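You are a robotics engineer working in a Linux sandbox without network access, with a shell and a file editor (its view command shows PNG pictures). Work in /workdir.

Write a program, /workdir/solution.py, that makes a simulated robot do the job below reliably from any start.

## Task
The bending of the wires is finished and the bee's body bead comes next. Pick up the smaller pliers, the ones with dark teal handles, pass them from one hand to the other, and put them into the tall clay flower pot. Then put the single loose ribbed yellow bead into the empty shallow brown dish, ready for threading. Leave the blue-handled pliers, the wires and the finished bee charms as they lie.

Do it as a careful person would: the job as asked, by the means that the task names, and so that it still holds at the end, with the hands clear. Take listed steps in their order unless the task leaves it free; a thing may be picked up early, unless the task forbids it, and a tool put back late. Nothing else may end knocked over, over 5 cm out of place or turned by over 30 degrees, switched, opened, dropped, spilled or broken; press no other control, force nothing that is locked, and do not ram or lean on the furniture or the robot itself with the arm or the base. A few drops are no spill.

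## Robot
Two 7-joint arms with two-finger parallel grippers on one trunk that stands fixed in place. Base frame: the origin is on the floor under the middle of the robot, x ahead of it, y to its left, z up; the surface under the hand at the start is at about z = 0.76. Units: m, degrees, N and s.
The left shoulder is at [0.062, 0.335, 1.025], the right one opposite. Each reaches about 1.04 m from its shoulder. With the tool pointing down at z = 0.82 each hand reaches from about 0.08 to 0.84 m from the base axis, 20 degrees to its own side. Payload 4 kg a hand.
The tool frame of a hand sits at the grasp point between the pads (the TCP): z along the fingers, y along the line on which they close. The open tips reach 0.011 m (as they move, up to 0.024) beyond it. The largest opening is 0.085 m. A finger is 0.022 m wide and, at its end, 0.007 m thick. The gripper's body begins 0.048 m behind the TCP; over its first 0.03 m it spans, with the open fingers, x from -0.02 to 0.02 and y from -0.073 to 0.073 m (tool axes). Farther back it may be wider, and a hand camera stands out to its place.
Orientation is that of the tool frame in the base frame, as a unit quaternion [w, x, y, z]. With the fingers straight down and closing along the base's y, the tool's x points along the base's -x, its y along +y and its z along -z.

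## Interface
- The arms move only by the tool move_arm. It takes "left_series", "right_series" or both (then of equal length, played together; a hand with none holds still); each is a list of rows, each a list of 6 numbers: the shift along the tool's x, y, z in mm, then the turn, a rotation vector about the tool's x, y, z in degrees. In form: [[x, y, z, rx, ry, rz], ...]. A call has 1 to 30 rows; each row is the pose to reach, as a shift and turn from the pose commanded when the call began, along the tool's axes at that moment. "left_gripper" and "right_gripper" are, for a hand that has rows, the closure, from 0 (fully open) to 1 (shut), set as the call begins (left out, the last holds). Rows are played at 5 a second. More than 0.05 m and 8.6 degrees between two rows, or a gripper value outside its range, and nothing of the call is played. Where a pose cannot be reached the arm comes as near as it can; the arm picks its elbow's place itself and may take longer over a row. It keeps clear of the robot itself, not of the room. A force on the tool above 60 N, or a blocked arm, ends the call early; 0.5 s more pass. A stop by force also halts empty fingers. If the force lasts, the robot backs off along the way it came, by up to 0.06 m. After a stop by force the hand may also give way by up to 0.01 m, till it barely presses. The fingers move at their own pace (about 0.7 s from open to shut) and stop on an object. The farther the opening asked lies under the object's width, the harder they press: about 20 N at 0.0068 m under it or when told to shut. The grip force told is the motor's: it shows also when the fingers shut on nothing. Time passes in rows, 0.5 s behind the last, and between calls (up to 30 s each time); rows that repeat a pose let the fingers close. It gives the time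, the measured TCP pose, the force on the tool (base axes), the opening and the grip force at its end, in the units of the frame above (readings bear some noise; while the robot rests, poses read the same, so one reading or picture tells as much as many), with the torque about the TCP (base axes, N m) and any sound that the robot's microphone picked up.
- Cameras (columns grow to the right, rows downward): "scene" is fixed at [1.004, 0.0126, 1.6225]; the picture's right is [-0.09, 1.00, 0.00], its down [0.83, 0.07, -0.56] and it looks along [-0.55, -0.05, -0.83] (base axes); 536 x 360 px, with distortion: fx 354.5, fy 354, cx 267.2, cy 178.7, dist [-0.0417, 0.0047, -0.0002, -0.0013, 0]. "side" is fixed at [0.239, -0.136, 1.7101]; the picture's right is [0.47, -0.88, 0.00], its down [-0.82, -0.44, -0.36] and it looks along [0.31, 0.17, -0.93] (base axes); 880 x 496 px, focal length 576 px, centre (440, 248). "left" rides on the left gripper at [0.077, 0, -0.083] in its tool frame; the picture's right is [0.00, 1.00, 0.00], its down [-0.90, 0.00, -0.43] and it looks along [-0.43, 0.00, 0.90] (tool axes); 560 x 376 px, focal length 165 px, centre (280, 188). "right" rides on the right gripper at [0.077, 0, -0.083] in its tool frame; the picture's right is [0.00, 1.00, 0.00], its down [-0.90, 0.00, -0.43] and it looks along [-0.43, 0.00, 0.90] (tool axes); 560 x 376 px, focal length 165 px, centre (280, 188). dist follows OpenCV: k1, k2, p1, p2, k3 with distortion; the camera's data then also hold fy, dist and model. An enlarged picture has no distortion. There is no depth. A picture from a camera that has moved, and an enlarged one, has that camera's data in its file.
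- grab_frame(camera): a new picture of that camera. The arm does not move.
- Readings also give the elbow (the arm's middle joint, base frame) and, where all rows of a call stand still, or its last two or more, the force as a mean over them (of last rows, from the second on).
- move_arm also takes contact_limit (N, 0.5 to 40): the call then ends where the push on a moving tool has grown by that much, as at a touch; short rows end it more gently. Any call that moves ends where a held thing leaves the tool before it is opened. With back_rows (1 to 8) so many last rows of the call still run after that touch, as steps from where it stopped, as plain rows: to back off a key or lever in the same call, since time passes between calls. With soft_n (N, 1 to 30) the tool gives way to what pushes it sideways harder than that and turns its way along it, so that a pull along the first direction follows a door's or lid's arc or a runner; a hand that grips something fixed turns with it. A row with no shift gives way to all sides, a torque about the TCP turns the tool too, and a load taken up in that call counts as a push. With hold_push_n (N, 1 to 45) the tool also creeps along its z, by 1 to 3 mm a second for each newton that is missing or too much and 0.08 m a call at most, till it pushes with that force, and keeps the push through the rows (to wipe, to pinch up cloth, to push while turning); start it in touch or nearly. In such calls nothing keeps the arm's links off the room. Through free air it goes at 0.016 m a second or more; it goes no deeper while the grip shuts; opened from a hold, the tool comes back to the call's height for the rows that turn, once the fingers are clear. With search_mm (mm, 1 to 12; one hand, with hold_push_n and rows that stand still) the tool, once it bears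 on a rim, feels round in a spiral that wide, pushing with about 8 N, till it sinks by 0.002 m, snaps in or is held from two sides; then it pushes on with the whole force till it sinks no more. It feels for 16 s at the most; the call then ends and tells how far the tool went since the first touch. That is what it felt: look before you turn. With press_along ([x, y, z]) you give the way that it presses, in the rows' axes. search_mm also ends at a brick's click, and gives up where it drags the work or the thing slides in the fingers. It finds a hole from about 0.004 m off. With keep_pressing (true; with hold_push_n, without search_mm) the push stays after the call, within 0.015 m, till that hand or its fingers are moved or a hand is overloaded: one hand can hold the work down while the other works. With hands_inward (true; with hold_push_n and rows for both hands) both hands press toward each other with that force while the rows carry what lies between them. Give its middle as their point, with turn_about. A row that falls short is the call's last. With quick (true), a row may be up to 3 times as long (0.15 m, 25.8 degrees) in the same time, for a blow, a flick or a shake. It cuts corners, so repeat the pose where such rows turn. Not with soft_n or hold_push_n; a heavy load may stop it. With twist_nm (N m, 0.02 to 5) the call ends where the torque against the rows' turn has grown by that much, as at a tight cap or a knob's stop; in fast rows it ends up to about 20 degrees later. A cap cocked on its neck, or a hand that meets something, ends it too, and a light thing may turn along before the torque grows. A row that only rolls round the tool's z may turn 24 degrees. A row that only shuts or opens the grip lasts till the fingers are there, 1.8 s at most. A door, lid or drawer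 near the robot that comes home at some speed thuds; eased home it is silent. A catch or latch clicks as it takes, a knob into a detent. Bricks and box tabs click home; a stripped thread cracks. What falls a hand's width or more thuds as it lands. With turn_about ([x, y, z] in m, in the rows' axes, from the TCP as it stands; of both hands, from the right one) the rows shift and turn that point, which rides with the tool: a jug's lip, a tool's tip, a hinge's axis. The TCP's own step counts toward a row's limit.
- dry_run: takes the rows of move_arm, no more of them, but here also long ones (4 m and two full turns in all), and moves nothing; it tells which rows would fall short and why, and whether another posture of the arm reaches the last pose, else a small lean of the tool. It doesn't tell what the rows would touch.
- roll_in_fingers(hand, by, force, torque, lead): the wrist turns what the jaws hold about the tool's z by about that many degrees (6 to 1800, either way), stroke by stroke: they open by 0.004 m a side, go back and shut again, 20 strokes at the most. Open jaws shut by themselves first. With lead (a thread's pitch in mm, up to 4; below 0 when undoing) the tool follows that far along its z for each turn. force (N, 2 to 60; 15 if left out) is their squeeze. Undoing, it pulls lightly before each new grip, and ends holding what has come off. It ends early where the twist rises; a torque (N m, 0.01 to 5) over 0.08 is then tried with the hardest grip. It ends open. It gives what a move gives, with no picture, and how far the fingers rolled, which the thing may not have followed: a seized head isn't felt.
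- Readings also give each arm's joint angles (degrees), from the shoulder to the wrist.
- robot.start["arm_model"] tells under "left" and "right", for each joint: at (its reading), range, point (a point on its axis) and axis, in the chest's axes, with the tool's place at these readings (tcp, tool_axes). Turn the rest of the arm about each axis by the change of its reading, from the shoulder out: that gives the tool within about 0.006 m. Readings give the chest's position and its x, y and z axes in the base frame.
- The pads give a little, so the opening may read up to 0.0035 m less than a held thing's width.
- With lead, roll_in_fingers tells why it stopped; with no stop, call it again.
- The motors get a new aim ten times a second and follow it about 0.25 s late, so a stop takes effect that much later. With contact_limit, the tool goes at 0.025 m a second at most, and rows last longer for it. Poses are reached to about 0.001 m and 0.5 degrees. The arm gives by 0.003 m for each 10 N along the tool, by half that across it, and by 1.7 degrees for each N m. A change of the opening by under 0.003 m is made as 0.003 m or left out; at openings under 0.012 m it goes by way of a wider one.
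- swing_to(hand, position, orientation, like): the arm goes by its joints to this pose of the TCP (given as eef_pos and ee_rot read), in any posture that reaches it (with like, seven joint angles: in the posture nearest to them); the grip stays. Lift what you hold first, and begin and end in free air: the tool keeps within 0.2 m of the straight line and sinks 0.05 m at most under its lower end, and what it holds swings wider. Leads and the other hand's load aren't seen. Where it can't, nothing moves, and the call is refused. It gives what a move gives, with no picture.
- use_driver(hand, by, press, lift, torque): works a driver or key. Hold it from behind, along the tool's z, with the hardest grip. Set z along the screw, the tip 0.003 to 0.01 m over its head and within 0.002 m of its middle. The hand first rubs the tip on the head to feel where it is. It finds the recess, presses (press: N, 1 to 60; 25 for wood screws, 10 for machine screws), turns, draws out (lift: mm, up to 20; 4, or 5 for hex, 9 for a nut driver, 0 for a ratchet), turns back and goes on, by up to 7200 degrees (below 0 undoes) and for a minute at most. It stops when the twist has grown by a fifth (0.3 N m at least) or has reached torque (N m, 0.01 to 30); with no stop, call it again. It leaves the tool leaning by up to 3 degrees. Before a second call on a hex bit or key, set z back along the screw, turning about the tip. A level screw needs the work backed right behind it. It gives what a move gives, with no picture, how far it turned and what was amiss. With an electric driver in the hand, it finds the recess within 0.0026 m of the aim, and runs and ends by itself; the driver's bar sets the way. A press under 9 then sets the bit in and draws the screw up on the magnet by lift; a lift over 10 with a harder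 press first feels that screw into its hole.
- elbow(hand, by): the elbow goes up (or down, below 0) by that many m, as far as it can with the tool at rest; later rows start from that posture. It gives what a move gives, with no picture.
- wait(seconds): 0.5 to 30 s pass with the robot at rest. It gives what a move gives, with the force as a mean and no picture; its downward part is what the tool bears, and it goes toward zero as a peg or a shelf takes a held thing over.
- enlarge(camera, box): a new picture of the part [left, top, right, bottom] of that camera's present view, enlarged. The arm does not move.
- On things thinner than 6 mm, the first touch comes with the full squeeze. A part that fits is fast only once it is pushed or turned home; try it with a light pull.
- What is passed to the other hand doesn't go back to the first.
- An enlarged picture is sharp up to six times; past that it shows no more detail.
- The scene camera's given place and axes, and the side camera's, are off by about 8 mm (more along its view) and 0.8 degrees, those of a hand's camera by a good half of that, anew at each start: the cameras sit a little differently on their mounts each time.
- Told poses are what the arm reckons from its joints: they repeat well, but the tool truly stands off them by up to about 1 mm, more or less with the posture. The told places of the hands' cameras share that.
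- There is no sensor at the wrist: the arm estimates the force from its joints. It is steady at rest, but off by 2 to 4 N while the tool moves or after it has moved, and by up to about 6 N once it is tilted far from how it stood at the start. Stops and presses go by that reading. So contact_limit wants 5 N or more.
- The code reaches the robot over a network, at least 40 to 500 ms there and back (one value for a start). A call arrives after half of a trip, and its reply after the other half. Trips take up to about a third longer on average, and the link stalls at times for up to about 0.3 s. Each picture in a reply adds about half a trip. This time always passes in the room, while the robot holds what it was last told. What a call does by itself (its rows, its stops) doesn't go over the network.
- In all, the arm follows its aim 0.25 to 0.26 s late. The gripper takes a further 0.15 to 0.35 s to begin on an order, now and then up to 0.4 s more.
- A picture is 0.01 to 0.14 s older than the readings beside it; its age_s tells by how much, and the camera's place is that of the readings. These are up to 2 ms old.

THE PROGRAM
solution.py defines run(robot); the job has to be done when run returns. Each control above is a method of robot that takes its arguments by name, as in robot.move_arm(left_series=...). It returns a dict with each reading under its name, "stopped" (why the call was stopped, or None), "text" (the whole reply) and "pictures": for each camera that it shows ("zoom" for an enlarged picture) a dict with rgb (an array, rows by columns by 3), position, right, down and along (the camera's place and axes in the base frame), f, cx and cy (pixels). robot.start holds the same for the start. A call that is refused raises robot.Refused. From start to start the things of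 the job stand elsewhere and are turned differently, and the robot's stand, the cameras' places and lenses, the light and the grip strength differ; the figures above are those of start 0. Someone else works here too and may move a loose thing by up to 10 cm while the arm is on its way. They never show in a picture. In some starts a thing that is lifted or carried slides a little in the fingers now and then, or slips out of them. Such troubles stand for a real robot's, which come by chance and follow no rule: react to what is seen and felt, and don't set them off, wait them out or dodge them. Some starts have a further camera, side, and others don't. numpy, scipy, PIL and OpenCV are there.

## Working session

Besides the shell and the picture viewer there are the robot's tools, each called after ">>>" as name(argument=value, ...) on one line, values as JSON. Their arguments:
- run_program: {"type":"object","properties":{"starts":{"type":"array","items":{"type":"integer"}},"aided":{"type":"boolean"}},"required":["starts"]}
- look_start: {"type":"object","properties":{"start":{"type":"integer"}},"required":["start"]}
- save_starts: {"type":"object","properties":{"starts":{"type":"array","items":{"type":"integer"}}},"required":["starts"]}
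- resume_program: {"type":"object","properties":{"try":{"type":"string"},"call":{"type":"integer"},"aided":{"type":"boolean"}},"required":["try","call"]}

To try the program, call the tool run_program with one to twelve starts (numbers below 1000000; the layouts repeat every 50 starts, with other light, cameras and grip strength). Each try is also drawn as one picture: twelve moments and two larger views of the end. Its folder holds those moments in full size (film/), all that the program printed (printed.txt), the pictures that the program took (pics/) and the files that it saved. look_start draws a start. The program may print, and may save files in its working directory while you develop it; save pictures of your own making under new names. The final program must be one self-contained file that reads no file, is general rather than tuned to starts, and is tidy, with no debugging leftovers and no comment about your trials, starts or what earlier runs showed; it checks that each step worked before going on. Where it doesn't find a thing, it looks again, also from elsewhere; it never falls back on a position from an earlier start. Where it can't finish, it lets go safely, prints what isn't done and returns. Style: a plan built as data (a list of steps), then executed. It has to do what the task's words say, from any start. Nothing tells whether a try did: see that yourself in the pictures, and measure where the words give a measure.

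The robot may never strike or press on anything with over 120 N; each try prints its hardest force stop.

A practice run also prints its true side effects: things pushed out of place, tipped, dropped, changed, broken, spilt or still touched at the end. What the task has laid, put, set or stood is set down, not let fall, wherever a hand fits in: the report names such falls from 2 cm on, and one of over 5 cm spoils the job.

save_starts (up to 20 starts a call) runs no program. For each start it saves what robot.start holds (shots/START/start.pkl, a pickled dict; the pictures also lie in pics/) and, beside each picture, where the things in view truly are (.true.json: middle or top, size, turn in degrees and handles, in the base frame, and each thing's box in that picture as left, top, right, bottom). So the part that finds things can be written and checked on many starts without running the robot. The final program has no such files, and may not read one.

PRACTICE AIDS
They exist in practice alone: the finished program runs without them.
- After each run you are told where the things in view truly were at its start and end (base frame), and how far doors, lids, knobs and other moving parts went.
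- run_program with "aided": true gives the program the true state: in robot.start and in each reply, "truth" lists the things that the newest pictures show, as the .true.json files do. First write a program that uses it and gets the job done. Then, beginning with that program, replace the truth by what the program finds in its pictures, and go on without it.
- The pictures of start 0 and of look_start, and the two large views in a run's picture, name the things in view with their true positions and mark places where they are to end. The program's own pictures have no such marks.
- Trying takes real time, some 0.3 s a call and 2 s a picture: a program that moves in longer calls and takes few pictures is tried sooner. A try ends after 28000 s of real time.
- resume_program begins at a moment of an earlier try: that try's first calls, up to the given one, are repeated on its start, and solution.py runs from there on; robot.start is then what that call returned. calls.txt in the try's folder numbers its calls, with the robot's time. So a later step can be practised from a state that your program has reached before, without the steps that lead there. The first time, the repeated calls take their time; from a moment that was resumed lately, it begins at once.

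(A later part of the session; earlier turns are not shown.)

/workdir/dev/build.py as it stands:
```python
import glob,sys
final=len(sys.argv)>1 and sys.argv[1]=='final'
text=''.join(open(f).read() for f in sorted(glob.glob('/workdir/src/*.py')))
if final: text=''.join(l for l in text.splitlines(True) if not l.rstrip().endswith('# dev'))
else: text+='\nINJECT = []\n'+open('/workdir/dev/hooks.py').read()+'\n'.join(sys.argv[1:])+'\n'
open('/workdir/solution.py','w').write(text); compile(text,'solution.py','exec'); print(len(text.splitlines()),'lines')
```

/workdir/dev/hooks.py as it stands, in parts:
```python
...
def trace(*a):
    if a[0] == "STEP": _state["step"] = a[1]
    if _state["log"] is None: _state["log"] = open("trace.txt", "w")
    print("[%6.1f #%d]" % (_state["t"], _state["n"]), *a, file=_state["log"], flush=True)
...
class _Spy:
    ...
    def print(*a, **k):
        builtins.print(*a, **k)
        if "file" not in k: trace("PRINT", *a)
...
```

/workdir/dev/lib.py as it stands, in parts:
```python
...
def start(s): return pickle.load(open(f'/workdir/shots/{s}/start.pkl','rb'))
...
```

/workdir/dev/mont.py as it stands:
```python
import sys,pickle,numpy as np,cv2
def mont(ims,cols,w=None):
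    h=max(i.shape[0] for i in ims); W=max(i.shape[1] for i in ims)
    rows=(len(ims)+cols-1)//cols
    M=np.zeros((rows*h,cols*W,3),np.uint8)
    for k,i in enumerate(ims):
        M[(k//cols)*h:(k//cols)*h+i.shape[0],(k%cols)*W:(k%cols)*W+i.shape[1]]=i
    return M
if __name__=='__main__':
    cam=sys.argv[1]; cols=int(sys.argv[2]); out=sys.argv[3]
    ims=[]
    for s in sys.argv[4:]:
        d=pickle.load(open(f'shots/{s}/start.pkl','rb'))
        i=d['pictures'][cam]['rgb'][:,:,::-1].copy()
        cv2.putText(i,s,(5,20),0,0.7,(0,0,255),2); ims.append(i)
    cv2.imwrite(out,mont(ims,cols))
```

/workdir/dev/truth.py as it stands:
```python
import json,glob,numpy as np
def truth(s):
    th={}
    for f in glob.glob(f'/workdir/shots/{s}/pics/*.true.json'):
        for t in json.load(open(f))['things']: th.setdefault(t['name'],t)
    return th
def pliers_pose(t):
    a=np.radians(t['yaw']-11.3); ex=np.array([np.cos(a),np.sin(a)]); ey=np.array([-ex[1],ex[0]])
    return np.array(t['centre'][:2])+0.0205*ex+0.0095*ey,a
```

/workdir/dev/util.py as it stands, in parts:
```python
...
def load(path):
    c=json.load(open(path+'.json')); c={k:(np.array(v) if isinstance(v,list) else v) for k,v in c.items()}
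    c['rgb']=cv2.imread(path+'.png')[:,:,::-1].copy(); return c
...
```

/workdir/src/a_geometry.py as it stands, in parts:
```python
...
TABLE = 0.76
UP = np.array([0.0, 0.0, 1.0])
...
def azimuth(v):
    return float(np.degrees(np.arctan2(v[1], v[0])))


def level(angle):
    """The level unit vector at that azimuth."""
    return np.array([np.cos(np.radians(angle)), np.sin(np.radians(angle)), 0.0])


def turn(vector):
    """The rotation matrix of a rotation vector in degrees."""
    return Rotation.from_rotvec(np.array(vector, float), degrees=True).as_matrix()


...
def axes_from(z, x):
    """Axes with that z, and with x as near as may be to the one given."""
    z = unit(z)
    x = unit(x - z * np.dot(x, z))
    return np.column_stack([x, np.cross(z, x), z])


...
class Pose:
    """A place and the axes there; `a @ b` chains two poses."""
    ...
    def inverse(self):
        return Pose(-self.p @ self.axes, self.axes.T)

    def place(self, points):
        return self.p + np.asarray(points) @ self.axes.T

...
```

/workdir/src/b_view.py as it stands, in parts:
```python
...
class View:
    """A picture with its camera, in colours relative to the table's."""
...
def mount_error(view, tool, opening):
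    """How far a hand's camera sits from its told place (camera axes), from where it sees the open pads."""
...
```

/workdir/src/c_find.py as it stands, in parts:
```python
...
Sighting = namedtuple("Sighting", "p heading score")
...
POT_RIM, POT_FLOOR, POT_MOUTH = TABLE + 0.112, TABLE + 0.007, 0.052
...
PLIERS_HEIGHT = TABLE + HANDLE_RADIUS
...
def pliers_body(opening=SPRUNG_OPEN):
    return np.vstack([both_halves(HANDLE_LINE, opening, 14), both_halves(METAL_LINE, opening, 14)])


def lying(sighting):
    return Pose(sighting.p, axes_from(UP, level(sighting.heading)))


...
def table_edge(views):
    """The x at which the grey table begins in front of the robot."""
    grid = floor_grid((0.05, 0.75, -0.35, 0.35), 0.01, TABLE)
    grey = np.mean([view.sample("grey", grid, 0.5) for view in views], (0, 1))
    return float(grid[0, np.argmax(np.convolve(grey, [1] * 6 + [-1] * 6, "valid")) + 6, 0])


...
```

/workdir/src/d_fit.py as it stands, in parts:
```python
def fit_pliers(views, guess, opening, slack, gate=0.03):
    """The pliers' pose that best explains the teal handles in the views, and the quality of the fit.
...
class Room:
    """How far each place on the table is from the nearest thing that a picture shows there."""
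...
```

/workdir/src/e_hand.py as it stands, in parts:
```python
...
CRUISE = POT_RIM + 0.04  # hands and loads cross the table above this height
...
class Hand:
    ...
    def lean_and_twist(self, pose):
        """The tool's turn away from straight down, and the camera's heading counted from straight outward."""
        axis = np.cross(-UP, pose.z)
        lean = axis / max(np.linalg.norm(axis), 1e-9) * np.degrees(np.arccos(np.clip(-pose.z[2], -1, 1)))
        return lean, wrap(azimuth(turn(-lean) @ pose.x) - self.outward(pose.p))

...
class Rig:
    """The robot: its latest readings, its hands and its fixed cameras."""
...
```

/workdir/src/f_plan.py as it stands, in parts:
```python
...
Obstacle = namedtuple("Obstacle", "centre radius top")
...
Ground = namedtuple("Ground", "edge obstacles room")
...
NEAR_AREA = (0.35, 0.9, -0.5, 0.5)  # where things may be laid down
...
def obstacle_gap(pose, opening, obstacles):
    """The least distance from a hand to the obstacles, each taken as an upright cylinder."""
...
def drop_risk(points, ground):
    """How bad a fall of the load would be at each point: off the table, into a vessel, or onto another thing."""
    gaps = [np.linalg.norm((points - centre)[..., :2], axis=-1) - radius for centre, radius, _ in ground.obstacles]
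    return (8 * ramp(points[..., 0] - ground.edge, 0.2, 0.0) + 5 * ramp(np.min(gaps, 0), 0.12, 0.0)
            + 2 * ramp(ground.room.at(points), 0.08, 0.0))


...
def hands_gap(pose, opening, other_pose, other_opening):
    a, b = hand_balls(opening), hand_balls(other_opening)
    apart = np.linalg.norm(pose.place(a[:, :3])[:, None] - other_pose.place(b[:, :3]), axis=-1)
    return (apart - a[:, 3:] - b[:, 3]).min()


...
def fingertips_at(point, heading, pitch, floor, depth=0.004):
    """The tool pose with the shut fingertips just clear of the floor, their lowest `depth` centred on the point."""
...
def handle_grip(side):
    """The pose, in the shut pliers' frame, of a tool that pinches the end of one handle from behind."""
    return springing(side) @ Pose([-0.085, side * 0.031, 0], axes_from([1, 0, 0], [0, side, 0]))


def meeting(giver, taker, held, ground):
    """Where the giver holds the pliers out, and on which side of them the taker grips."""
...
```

View /workdir/runs/018_start331/film.png

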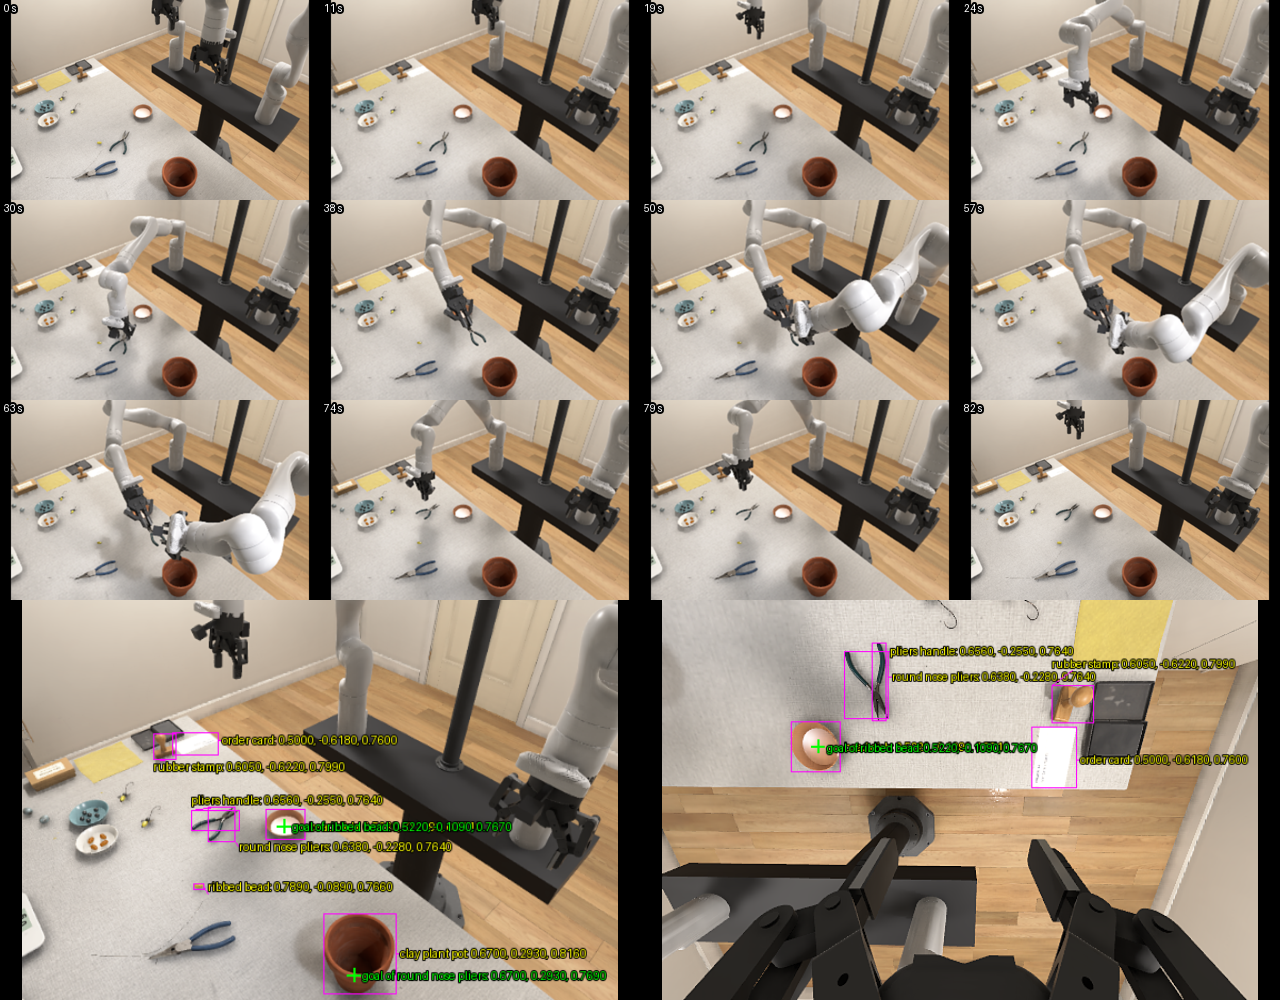

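```bash
cd /workdir; python3 - <<'E'
from PIL import Image
d='runs/018_start331/pics/'
import glob
ims=[Image.open(d+n+'_zoom.png').convert('RGB').resize((640,430)) for n in ('023','024','027')]
fs=sorted(glob.glob('runs/018_start331/film/*')); print(fs)
ims.append(Image.open(fs[5]).convert('RGB').resize((640,430)))
ims.append(Image.open(fs[6]).convert('RGB').resize((640,430)))
ims.append(Image.open(fs[7]).convert('RGB').resize((640,430)))
o=Image.new('RGB',(1920,860))
for i,m in enumerate(ims): o.paste(m,((i%3)*640,(i//3)*430))
o.save('/tmp/m331.png')
E
```

```text
['runs/018_start331/film/00_0s.png', 'runs/018_start331/film/01_11s.png', 'runs/018_start331/film/02_19s.png', 'runs/018_start331/film/03_24s.png', 'runs/018_start331/film/04_30s.png', 'runs/018_start331/film/05_38s.png', 'runs/018_start331/film/06_50s.png', 'runs/018_start331/film/07_57s.png', 'runs/018_start331/film/08_63s.png', 'runs/018_start331/film/09_74s.png', 'runs/018_start331/film/10_79s.png', 'runs/018_start331/film/11_82s.png']
```

View /tmp/m331.png

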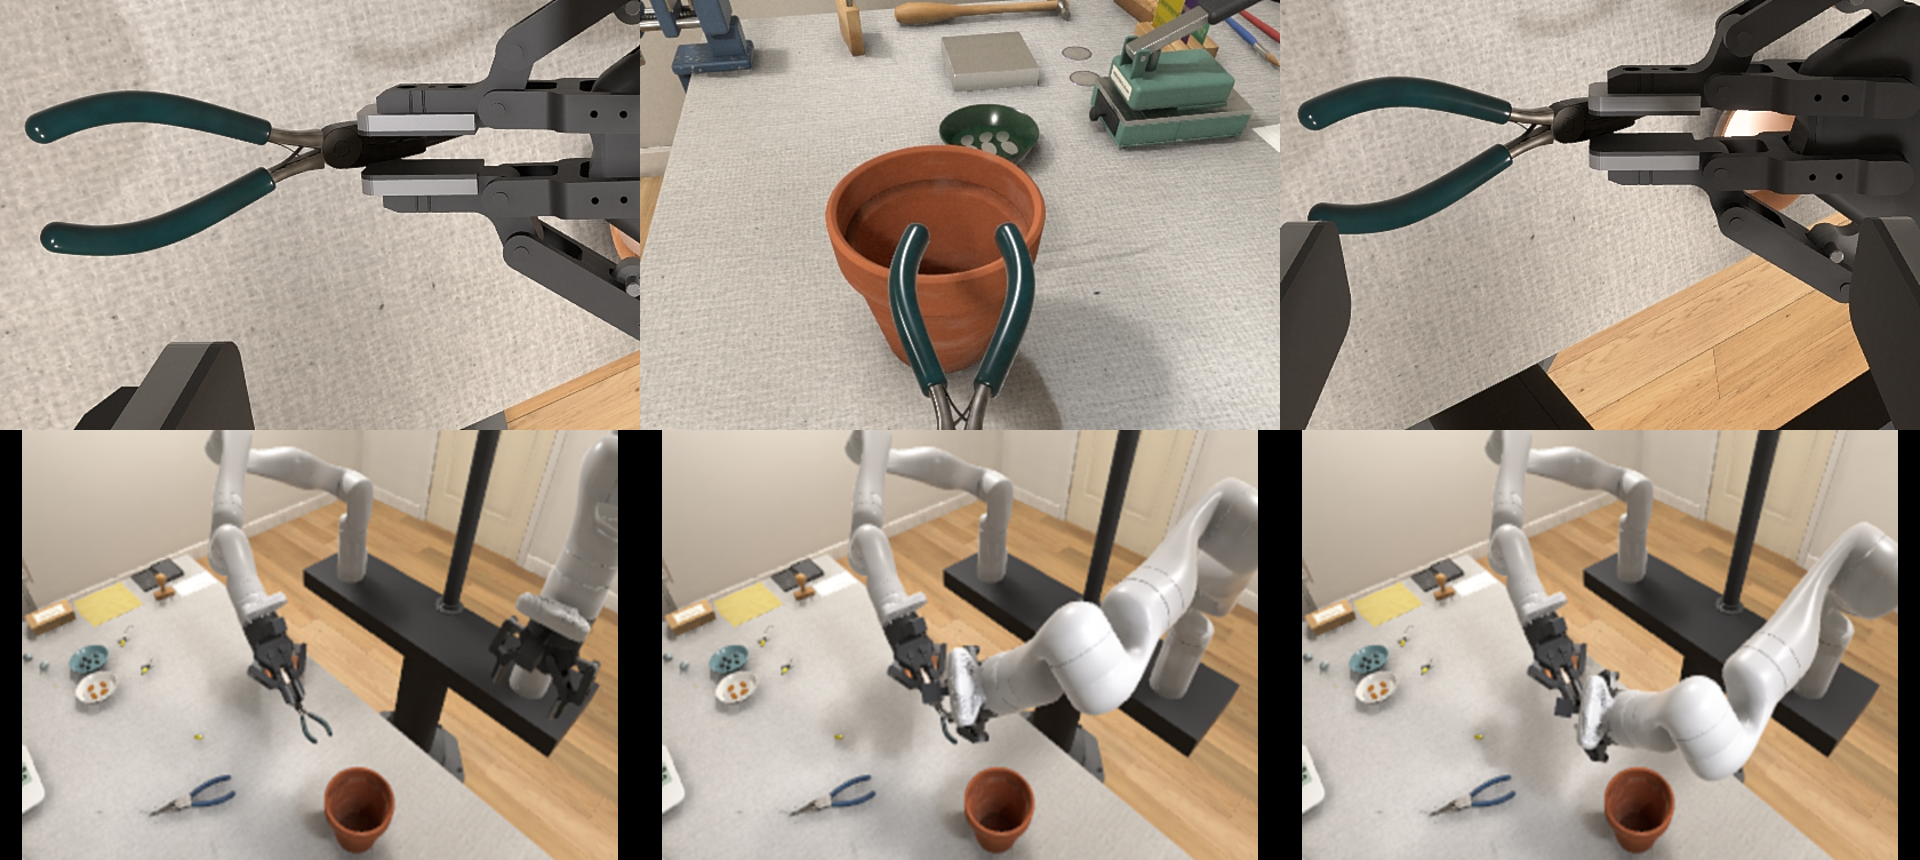

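```bash
cd /workdir; cat > solution.py <<'E'
import pickle
def run(robot):
    out = []
    for cam in ("left", "right"):
        r = robot.grab_frame(camera=cam)
        out.append({k: v for k, v in r.items() if k != "text"})
        for t in r.get("truth", []):
            if "pliers" in t["name"] and t.get("centre", [0, 9])[1] < 0.3: print(cam, t)
    r = robot.wait(seconds=0.5)
    print({k: v for k, v in r.items() if "eef" in k or "ee_rot" in k or "opening" in k})
E
ls dev; cat runs/018_start331/pics/023_zoom.json
```

```text
base.py
build.py
colors.py
final_018.py
gs.py
hooks.py
lib.py
lint.py
mont.py
rooms.png
rs.py
sfm.pkl
summ.py
t_cal.py
t_chroma.py
t_edge.py
t_find.py
t_fit.py
t_plan.py
t_sfm.py
truth.py
util.py
{"position": [0.7344, 0.1825, 1.2458], "right": [-0.1545, -0.8525, 0.4993], "down": [-0.9349, 0.2896, 0.2052], "along": [-0.3196, -0.4352, -0.8417], "f": 895.2, "cx": 532.8, "cy": 158.1, "age_s": 0.04}
```

>>> resume_program(try="018_start331", call=21, aided=true)

```text
start 331: the program ran to its end; ended at 44 s after 3 calls; force stops 0; side effects: round pliers is still touched; round pliers/arm is still touched; picture: runs/020_start331/film.png
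truly, at the start (base frame, m): round nose pliers middle [0.699, -0.017, 0.764], turned -135.0 degrees; clay plant pot middle [0.67, 0.293, 0.816], turned 63.0 degrees; ribbed bead middle [0.789, -0.089, 0.766], turned -41.0 degrees; bead dish middle [0.522, -0.109, 0.771], turned -74.0 degrees
truly, at the end (base frame, m): round nose pliers middle [0.647, 0.132, 0.927], turned -100.0 degrees; clay plant pot middle [0.67, 0.293, 0.816], turned 63.0 degrees; ribbed bead middle [0.789, -0.089, 0.766], turned -41.0 degrees; bead dish middle [0.522, -0.109, 0.771], turned -74.0 degrees; pliers handle middle [0.668, 0.142, 0.929], turned to -0.0 degrees (shut 0.0, open 23.0); long nose pliers middle [0.871, 0.023, 0.765], turned -20.0 degrees; pliers handle middle [0.866, 0.046, 0.765], turned to 0.0 degrees (shut 0.0, open 34.0); curved wire middle [0.883, -0.02, 0.76]; hooked wire middle [0.984, -0.032, 0.76]
truly, parts that move: vise jaw slides from 0 (shut) to 30 (open) mm: 10 at the start, 10 to 10 on the way, 10 at the end; pliers handle turns from 0 (shut) to 23 (open) degrees: 22.6 at the start, 22.6 to 22.6 on the way, 22.6 at the end; pliers handle turns from 0 (shut) to 34 (open) degrees: 0 at the start, 0 to 0 on the way, 0 at the end; stock drawer slides from 0 (shut) to 320 (open) mm: 0 at the start, 0 to 0 on the way, 0 at the end; pliers handle turns from 0 (shut) to 23 (open) degrees: -0 at the start, -0 to -0 on the way, -0 at the end; pliers handle turns from 0 (shut) to 23 (open) degrees: -0 at the start, -0 to -0 on the way, -0 at the end
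left {'name': 'round nose pliers', 'centre': [0.647, 0.132, 0.927], 'size': [0.134, 0.032, 0.01], 'yaw': -100.0, 'tilt': 5, 'foot_top_z': [0.916, 0.939], 'handles': [[0.662, 0.167, 0.931]]}
left {'name': 'pliers handle', 'centre': [0.668, 0.142, 0.929], 'moves': 'turns', 'axis': [0.04, 0.09, -1.0], 'pivot': [0.651, 0.11, 0.926], 'now': -0.0, 'shut_open': [0.0, 23.0]}
left {'name': 'long nose pliers', 'centre': [0.871, 0.023, 0.765], 'size': [0.17, 0.038, 0.012], 'yaw': -20.0, 'tilt': 1, 'foot_top_z': [0.758, 0.773], 'handles': [[0.83, 0.047, 0.766]]}
left {'name': 'pliers handle', 'centre': [0.866, 0.046, 0.765], 'moves': 'turns', 'axis': [-0.02, 0.01, -1.0], 'pivot': [0.896, 0.023, 0.765], 'now': 0.0, 'shut_open': [0.0, 34.0]}
right {'name': 'round nose pliers', 'centre': [0.647, 0.132, 0.927], 'size': [0.134, 0.032, 0.01], 'yaw': -100.0, 'tilt': 5, 'foot_top_z': [0.916, 0.939], 'handles': [[0.662, 0.167, 0.931]]}
right {'name': 'pliers handle', 'centre': [0.668, 0.142, 0.929], 'moves': 'turns', 'axis': [0.04, 0.09, -1.0], 'pivot': [0.651, 0.11, 0.926], 'now': -0.0, 'shut_open': [0.0, 23.0]}
right {'name': 'long nose pliers', 'centre': [0.871, 0.023, 0.765], 'size': [0.17, 0.038, 0.012], 'yaw': -20.0, 'tilt': 1, 'foot_top_z': [0.758, 0.773], 'handles': [[0.83, 0.047, 0.766]]}
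right {'name': 'pliers handle', 'centre': [0.866, 0.046, 0.765], 'moves': 'turns', 'axis': [-0.02, 0.01, -1.0], 'pivot': [0.896, 0.023, 0.765], 'now': 0.0, 'shut_open': [0.0, 34.0]}
{'left_eef_pos': [0.6761, 0.1715, 1.0653], 'left_ee_rot': [0.267, 0.959, -0.057, 0.073], 'left_opening': 0.0852, 'right_eef_pos': [0.6464, 0.0823, 0.9451], 'right_ee_rot': [-0.321, 0.662, 0.558, 0.384], 'right_opening': 0.0135}
```

```bash
cd /workdir; python3 dev/build.py; cat dev/lib.py dev/t_plan.py | head -120
```

```text
1522 lines
import glob,sys,pickle,json
sys.path.insert(0,'/workdir/dev')
for _f in sorted(glob.glob('/workdir/src/*.py')): exec(compile(open(_f).read(),_f,'exec'))
from truth import truth,pliers_pose
from mont import mont
from util import load
def start(s): return pickle.load(open(f'/workdir/shots/{s}/start.pkl','rb'))
def tool_of(d,h):
    w,x,y,z=d[h+'_ee_rot']; return Pose(d[h+'_eef_pos'],Rotation.from_quat([x,y,z,w]).as_matrix())
import sys,time; sys.path.insert(0,'dev')
from lib import *
from multiprocessing import Pool
class R: pass
def one(s):
    r=R(); r.start=start(s); rig=Rig(r); T=truth(s); t0=time.time()
    p,a=pliers_pose(T['round nose pliers']); pl=lying(Sighting(np.r_[p,PLIERS_HEIGHT],np.degrees(a),1))
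    pot=np.r_[T['clay plant pot']['centre'][:2],TABLE]; dish=np.r_[T['bead dish']['centre'][:2],TABLE]
    obs=[Obstacle(pot,0.061,POT_RIM),Obstacle(dish,0.05,0.781)]
    out=f'{s:2d} '
    def d(g): return 'none' if g is None else f'{g.hand.name[0]} u{g.site.point[0]*1000:.0f}/{g.site.along:.0f} p{g.pitch} sk{g.skew} ln{g.lean:.0f} o{g.opening*1000:.0f} c{g.cost:.1f}'
    g=passing_grasp(rig.right,pl,obs); out+='pass['+d(g)+'] '
    if g is None:
        g=fetching_grasp(rig.right,pl,obs); out+='fetch['+d(g)+'] '
        if g:
            v=rig.first_views['side']; room=Room(v,(0.3,0.95,-0.5,0.5),pl.place(pliers_body()),0.02)
            tool=handier_place(g,passing_grasp,obs,room)
            if tool is None: out+='NOPLACE '; g=None
            else:
                q=tool@g.held; out+=f'-> {q.p[:2].round(2)} turn {wrap(azimuth(q.x)-azimuth(pl.x)):.0f} '
                g=passing_grasp(rig.right,q,obs); out+=d(g)
    if g:
        x,y,z,w=Rotation.from_matrix(g.pose.axes).as_quat()
        rig.readings=dict(rig.readings,right_eef_pos=g.pose.p,right_ee_rot=[w,x,y,z])
        m=meeting(rig.right,rig.left,g.held,obs)
        if m:
            q=m[0]@g.held; grip=q@handle_grip(m[1])
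            out+=f' meet {q.p[:2].round(2)} h{azimuth(q.x):.0f} sl{-np.degrees(np.arcsin(q.x[2])):.0f} tw{rig.right.lean_and_twist(m[0])[1]:.0f}/{rig.left.lean_and_twist(grip)[1]:.0f} gap{hands_gap(m[0],.04,grip,.04)*1000:.0f} c{m[2]:.1f}'
        else: out+=' NOMEET'
    held=handle_grip(1).inverse()@springing(1)
    st=standing(rig.left,held,pot)
    if st:
        q=st[0]@held; out+=f' | stand h{azimuth(st[0].x):.0f} tilt{np.degrees(np.arccos(-st[0].z[2])):.0f} m{(pot_room(q.place(pliers_body()),pot).min()-HANDLE_RADIUS)*1000:.0f}'
    else: out+=' NOSTAND'
    b=T['ribbed bead']; bp=lying(Sighting(np.r_[b['centre'][:2],TABLE+BEAD_RADIUS],b['yaw'],1))
    for h in(rig.right,rig.left):
        g=bead_grasp(h,bp,obs); l=g and laying(h,g.held,dish,obs[:1]); out+=f' | {d(g)} {l and round(l[1],1)}'
    return out+f' t{time.time()-t0:.0f}'
with Pool(8) as P:
    for o in P.imap(one,[int(a) for a in sys.argv[1:]] or range(50)): print(o)
```

```bash
cd /workdir; cat dev/util.py | head -20; cat > dev/t_pivot.py <<'E'
import sys,time; sys.path.insert(0,'dev')
from lib import *
from PIL import Image
D='runs/018_start331/pics/'
def pic(n):
    d=json.load(open(D+n+'.json')); d['rgb']=np.array(Image.open(D+n+'.png').convert('RGB')); return d
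wl=View(pic('000_left')).white; wr=View(pic('000_right')).white
tr=Pose([0.6464,0.0823,0.9451],Rotation.from_quat([0.662,0.558,0.384,-0.321]).as_matrix())
# mount errors
def merr(name,zoom,pos,rot):
    v=View(pic(zoom),View(pic('000_'+name)).white); 
    cam=View(pic('000_'+name))
    return v
plan=Pose([0.65,0.1,CRUISE+0.023],turn(UP*-100)@turn([0,60,0]))
print('planned z',plan.z.round(2),'tool z',tr.z.round(2))
def mount(name):
    p=pic('000_'+name); v=View(p)
    # tool from the camera's nominal mount
    ax=np.array([[0,1,0],[-0.90,0,-0.43],[-0.43,0,0.90]],float); ax/=np.linalg.norm(ax,axis=1,keepdims=True)
    T=Pose(v.position,v.axes.T)@Pose([0.077,0,-0.083],ax.T).inverse()
    return mount_error(View(pic('001_zoom' if name=='left' else '002_zoom'),v.white),T,0.0852)[0]
el,er=mount('left'),mount('right'); print(el,er)
v1,v2,v3=View(pic('023_zoom'),wl,el),View(pic('024_zoom'),wr,er),View(pic('027_zoom'),wl,el)
def show(tag,p,q): print(tag,'q %.2f'%q,'p',p.p.round(4),'heading %.0f slope %.0f'%(azimuth(p.x),-np.degrees(np.arcsin(p.x[2]))),'z',p.z.round(2),'handle end',p.place(handle_grip(1).p).round(3))
show('true',Pose([0.651,0.11,0.926],axes_from([-0.04,-0.09,1],level(-100))),1)
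if __name__=='__main__':
    a,q=fit_pliers([v1,v2],plan,0.0,[0.008,0.004,0.006,8,20,8]); show('first',a,q)
    a=a if q>0.6 else plan
    b,q=fit_pliers([v1,v2,v3],a,0.0,[0.005,0.003,0.005,6,12,4]); show('all',b,q)
    b,q=fit_pliers([v3],a,0.0,[0.005,0.003,0.005,6,12,4]); show('last',b,q)
    for ang in (-60,-30,0,30,60):
      for vs,n in (([v1,v2],'12'),([v1],'1')):
        t=time.time(); a,q=fit_pliers(vs,plan@Pose(np.zeros(3),turn([0,ang,0])),0.0,[0.008,0.004,0.006,8,20,8]); show('%s %4d %.2fs'%(n,ang,time.time()-t),a,q)
E
python3 dev/t_pivot.py
```

```text
import cv2,json,numpy as np,pickle
def load(path):
    c=json.load(open(path+'.json')); c={k:(np.array(v) if isinstance(v,list) else v) for k,v in c.items()}
    c['rgb']=cv2.imread(path+'.png')[:,:,::-1].copy(); return c
def project(c,P):
    d=np.asarray(P)-c['position']; z=d@c['along']; x=d@c['right']/z; y=d@c['down']/z
    if c.get('dist') is not None:
        k1,k2,p1,p2,k3=c['dist']; r2=x*x+y*y; k=1+k1*r2+k2*r2**2+k3*r2**3
        x,y=x*k+2*p1*x*y+p2*(r2+2*x*x),y*k+p1*(r2+2*y*y)+2*p2*x*y
    return np.stack([c['cx']+c['f']*x,c['cy']+c.get('fy',c['f'])*y],-1)
def rect(c,o,ex,ey,w,h,res):
    u,v=np.meshgrid((np.arange(w)-w/2)*res,(np.arange(h)-h/2)*res)
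    P=np.asarray(o)+u[...,None]*np.asarray(ex)+v[...,None]*np.asarray(ey)
    m=project(c,P).astype(np.float32)-0.5
    return cv2.remap(c['rgb'],m[...,0],m[...,1],cv2.INTER_CUBIC)
def grid(im,res,step=0.01):
    im=im.copy(); h,w=im.shape[:2]; n=step/res
    ov=im.copy()
    for k in range(-30,31):
        x=int(round(w/2+k*n)); y=int(round(h/2+k*n))
planned z [-0.15 -0.85  0.5 ] tool z [ 0.15  0.85 -0.5 ]
[ 0.0016  0.002  -0.0076] [-0.002  -0.0028  0.006 ]
true q 1.00 p [0.651 0.11  0.926] heading -100 slope 5 z [-0.04 -0.09  1.  ] handle end [0.68  0.195 0.935]
first q 0.43 p [0.6418 0.0904 0.9753] heading -116 slope 15 z [-0.66  0.1   0.75] handle end [0.689 0.161 1.007]
all q 0.82 p [0.6485 0.1173 0.9161] heading -111 slope 46 z [-0.62 -0.47  0.63] handle end [0.681 0.167 0.985]
last q 0.49 p [0.6643 0.1128 0.9311] heading -93 slope 62 z [ 0.76 -0.58  0.29] handle end [0.675 0.164 1.005]
12  -60 0.07s q 1.00 p [0.6525 0.1103 0.9269] heading -100 slope 7 z [-0.07 -0.11  0.99] handle end [0.681 0.195 0.938]
1  -60 0.04s q 1.00 p [0.6519 0.1123 0.9308] heading -101 slope 8 z [-0.08 -0.12  0.99] handle end [0.682 0.197 0.944]
12  -30 0.11s q 0.90 p [0.6518 0.1102 0.9286] heading -101 slope 7 z [-0.12 -0.11  0.99] handle end [0.681 0.195 0.941]
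1  -30 0.07s q 1.00 p [0.6539 0.114  0.9421] heading -102 slope 12 z [-0.23 -0.16  0.96] handle end [0.686 0.196 0.963]
12    0 0.13s q 0.43 p [0.6418 0.0904 0.9753] heading -116 slope 15 z [-0.66  0.1   0.75] handle end [0.689 0.161 1.007]
1    0 0.08s q 0.53 p [0.6812 0.1428 0.9883] heading -69 slope 67 z [-0.22 -0.92  0.33] handle end [0.682 0.173 1.074]
12   30 0.08s q 0.72 p [0.6468 0.1071 0.9529] heading 132 slope 76 z [ 0.55 -0.8  -0.23] handle end [0.672 0.099 1.039]
1   30 0.00s q 0.00 p [0.65  0.1   0.935] heading -103 slope 90 z [-0.17 -0.98  0.  ] handle end [0.664 0.098 1.024]
12   60 0.06s q 0.07 p [0.6475 0.0807 0.946 ] heading 124 slope 77 z [-0.39 -0.91 -0.12] handle end [0.671 0.059 1.031]
1   60 0.00s q 0.00 p [0.65  0.1   0.935] heading 80 slope 60 z [-0.15 -0.85 -0.5 ] handle end [0.656 0.054 1.012]
```

```bash
cd /workdir; cat > dev/t_meet.py <<'E'
import sys,time; sys.path.insert(0,'dev')
from lib import *
from multiprocessing import Pool
class R: pass
def one(s):
    r=R(); r.start=start(s); rig=Rig(r); T=truth(s); t0=time.time()
    p,a=pliers_pose(T['round nose pliers']); pl=lying(Sighting(np.r_[np.minimum(p[0],0.8),p[1],PLIERS_HEIGHT],np.degrees(a),1))
    pot=np.r_[T['clay plant pot']['centre'][:2],TABLE]; dish=np.r_[T['bead dish']['centre'][:2],TABLE]
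    obs=[Obstacle(pot,0.062,POT_RIM),Obstacle(dish,0.05,0.781)]
    v=rig.first_views.get('side',rig.first_views['scene'])
    ground=Ground(table_edge(rig.first_views.values()),obs,Room(v,NEAR_AREA,pl.place(pliers_body()),0.035,True))
    out=[]
    for flip in (0,180):
        for lean in LEANS:
            pose=fingertips_at(pl.p,azimuth(pl.x)+flip,lean*(1 if flip==0 else -1),TABLE)
            held=pose.inverse()@pl
            x,y,z,w=Rotation.from_matrix(pose.axes).as_quat()
            rig.readings=dict(rig.readings,right_eef_pos=pose.p,right_ee_rot=[w,x,y,z])
            t=time.time(); m=meeting(rig.right,rig.left,held,ground); t=time.time()-t
            if m is None: out.append((np.nan,)*6+(t,)); continue
            q=m[0]@held; grip=q@handle_grip(m[1])
            out.append((m[2],np.degrees(np.arccos(-m[0].z[2])),abs(rig.right.lean_and_twist(m[0])[1]),-np.degrees(np.arcsin(q.x[2])),
                        1000*min(hands_gap(m[0],.04,grip,.04),obstacle_gap(m[0],.04,obs),obstacle_gap(grip,.04,obs)),drop_risk(q.p,ground),t))
    return out
LEANS=(22,12,0,-20,-40,-60,-80)
with Pool(8) as P: A=np.array(P.map(one,range(50)))
i=0
for flip in (0,180):
    for lean in LEANS:
        a=A[:,i]; i+=1; ok=~np.isnan(a[:,0]); b=a[ok]
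        if not ok.any(): print(flip,lean,'none'); continue
        print('flip %3d lean %3d: none %2d cost %.1f/%.1f pitch %.0f/%.0f twist %.0f/%.0f slope %.0f gap %.0f/%.0f risk %.1f/%.1f t %.1f'%(flip,lean,(~ok).sum(),np.median(b[:,0]),b[:,0].max(),np.median(b[:,1]),b[:,1].max(),np.median(b[:,2]),b[:,2].max(),np.median(b[:,3]),np.median(b[:,4]),b[:,4].min(),np.median(b[:,5]),b[:,5].max(),a[:,6].max()))
E
nproc; time python3 dev/t_meet.py
```

```text
2
flip   0 lean  22: none  0 cost 6.3/8.9 pitch 38/38 twist 100/118 slope 60 gap 27/27 risk 0.0/1.0 t 1.0
flip   0 lean  12: none  0 cost 6.1/8.8 pitch 48/48 twist 100/118 slope 60 gap 42/42 risk 0.0/1.0 t 1.1
flip   0 lean   0: none  0 cost 6.7/9.4 pitch 60/60 twist 99/118 slope 60 gap 50/39 risk 0.0/1.1 t 1.2
flip   0 lean -20: none  0 cost 8.0/10.8 pitch 80/80 twist 99/118 slope 60 gap 51/47 risk 0.0/1.1 t 1.0
flip   0 lean -40: none  0 cost 9.6/12.7 pitch 85/85 twist 102/118 slope 45 gap 52/40 risk 0.0/1.1 t 1.1
flip   0 lean -60: none  0 cost 11.6/14.2 pitch 90/105 twist 102/118 slope 30 gap 54/34 risk 0.0/1.0 t 0.9
flip   0 lean -80: none  0 cost 13.9/16.7 pitch 110/110 twist 104/118 slope 30 gap 51/31 risk 0.0/1.0 t 1.0
flip 180 lean  22: none  0 cost 9.1/12.3 pitch 38/38 twist 63/94 slope 60 gap 2/2 risk 0.0/1.0 t 1.9
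flip 180 lean  12: none  0 cost 6.3/9.6 pitch 48/48 twist 64/94 slope 60 gap 21/21 risk 0.0/1.0 t 2.1
flip 180 lean   0: none  0 cost 5.4/8.8 pitch 60/60 twist 59/94 slope 60 gap 44/44 risk 0.0/1.0 t 2.0
flip 180 lean -20: none  0 cost 6.7/10.3 pitch 65/80 twist 53/86 slope 45 gap 51/51 risk 0.0/1.0 t 1.6
flip 180 lean -40: none  0 cost 8.2/11.5 pitch 85/85 twist 56/81 slope 45 gap 52/31 risk 0.0/1.0 t 1.4
flip 180 lean -60: none  0 cost 10.1/12.8 pitch 105/105 twist 54/74 slope 45 gap 54/33 risk 0.0/1.0 t 1.7
flip 180 lean -80: none  0 cost 12.1/14.5 pitch 110/110 twist 55/80 slope 30 gap 51/29 risk 0.0/1.0 t 1.8
real	1m29.481s
user	2m45.447s
sys	0m8.240s
```

```bash
cd /workdir; python3 - <<'E'
import glob,re,collections
Q=collections.defaultdict(list)
for f in sorted(glob.glob('runs/01[0-79]_start*/trace.txt')+glob.glob('runs/00[89]_start*/trace.txt')):
    k=0;step=''
    for l in open(f):
        if 'STEP' in l: k=0; step=l.split('STEP')[1].split()[0]
        m=re.search(r'held pliers \[.*?\] (-?\d+) ([\d.]+) (.*)',l)
        if m:
            k+=1; q=float(m.group(2)); Q[step,k].append(q)
            if q<0.85: print(f.split('/')[1],step,k,round(q,2),m.group(3))
for k,v in Q.items(): print(k,len(v),[round(x,2) for x in sorted(v)[:10]])
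E
```

```text
009_start2 pass 1 0.85 hinge [1. 0. 1.] handle [-57.   0.   2.] half [-33.  11.   1.] axis [-0.03 -0.   -1.  ] now -0.0
014_start22 put 1 0.71 hinge [-2. -2. -0.] handle [-59.  10.  -2.] half [-34. -19.  -2.] axis [-0.01 -0.01  1.  ] now 22.6
('pass', 1) 83 [0.85, 0.88, 0.88, 0.89, 0.9, 0.91, 0.92, 0.92, 0.92, 0.92]
('pass', 2) 83 [0.91, 0.92, 0.92, 0.92, 0.93, 0.94, 0.94, 0.94, 0.94, 0.94]
('put', 1) 80 [0.71, 0.95, 0.97, 0.98, 0.98, 0.98, 0.98, 0.98, 0.98, 0.98]
```

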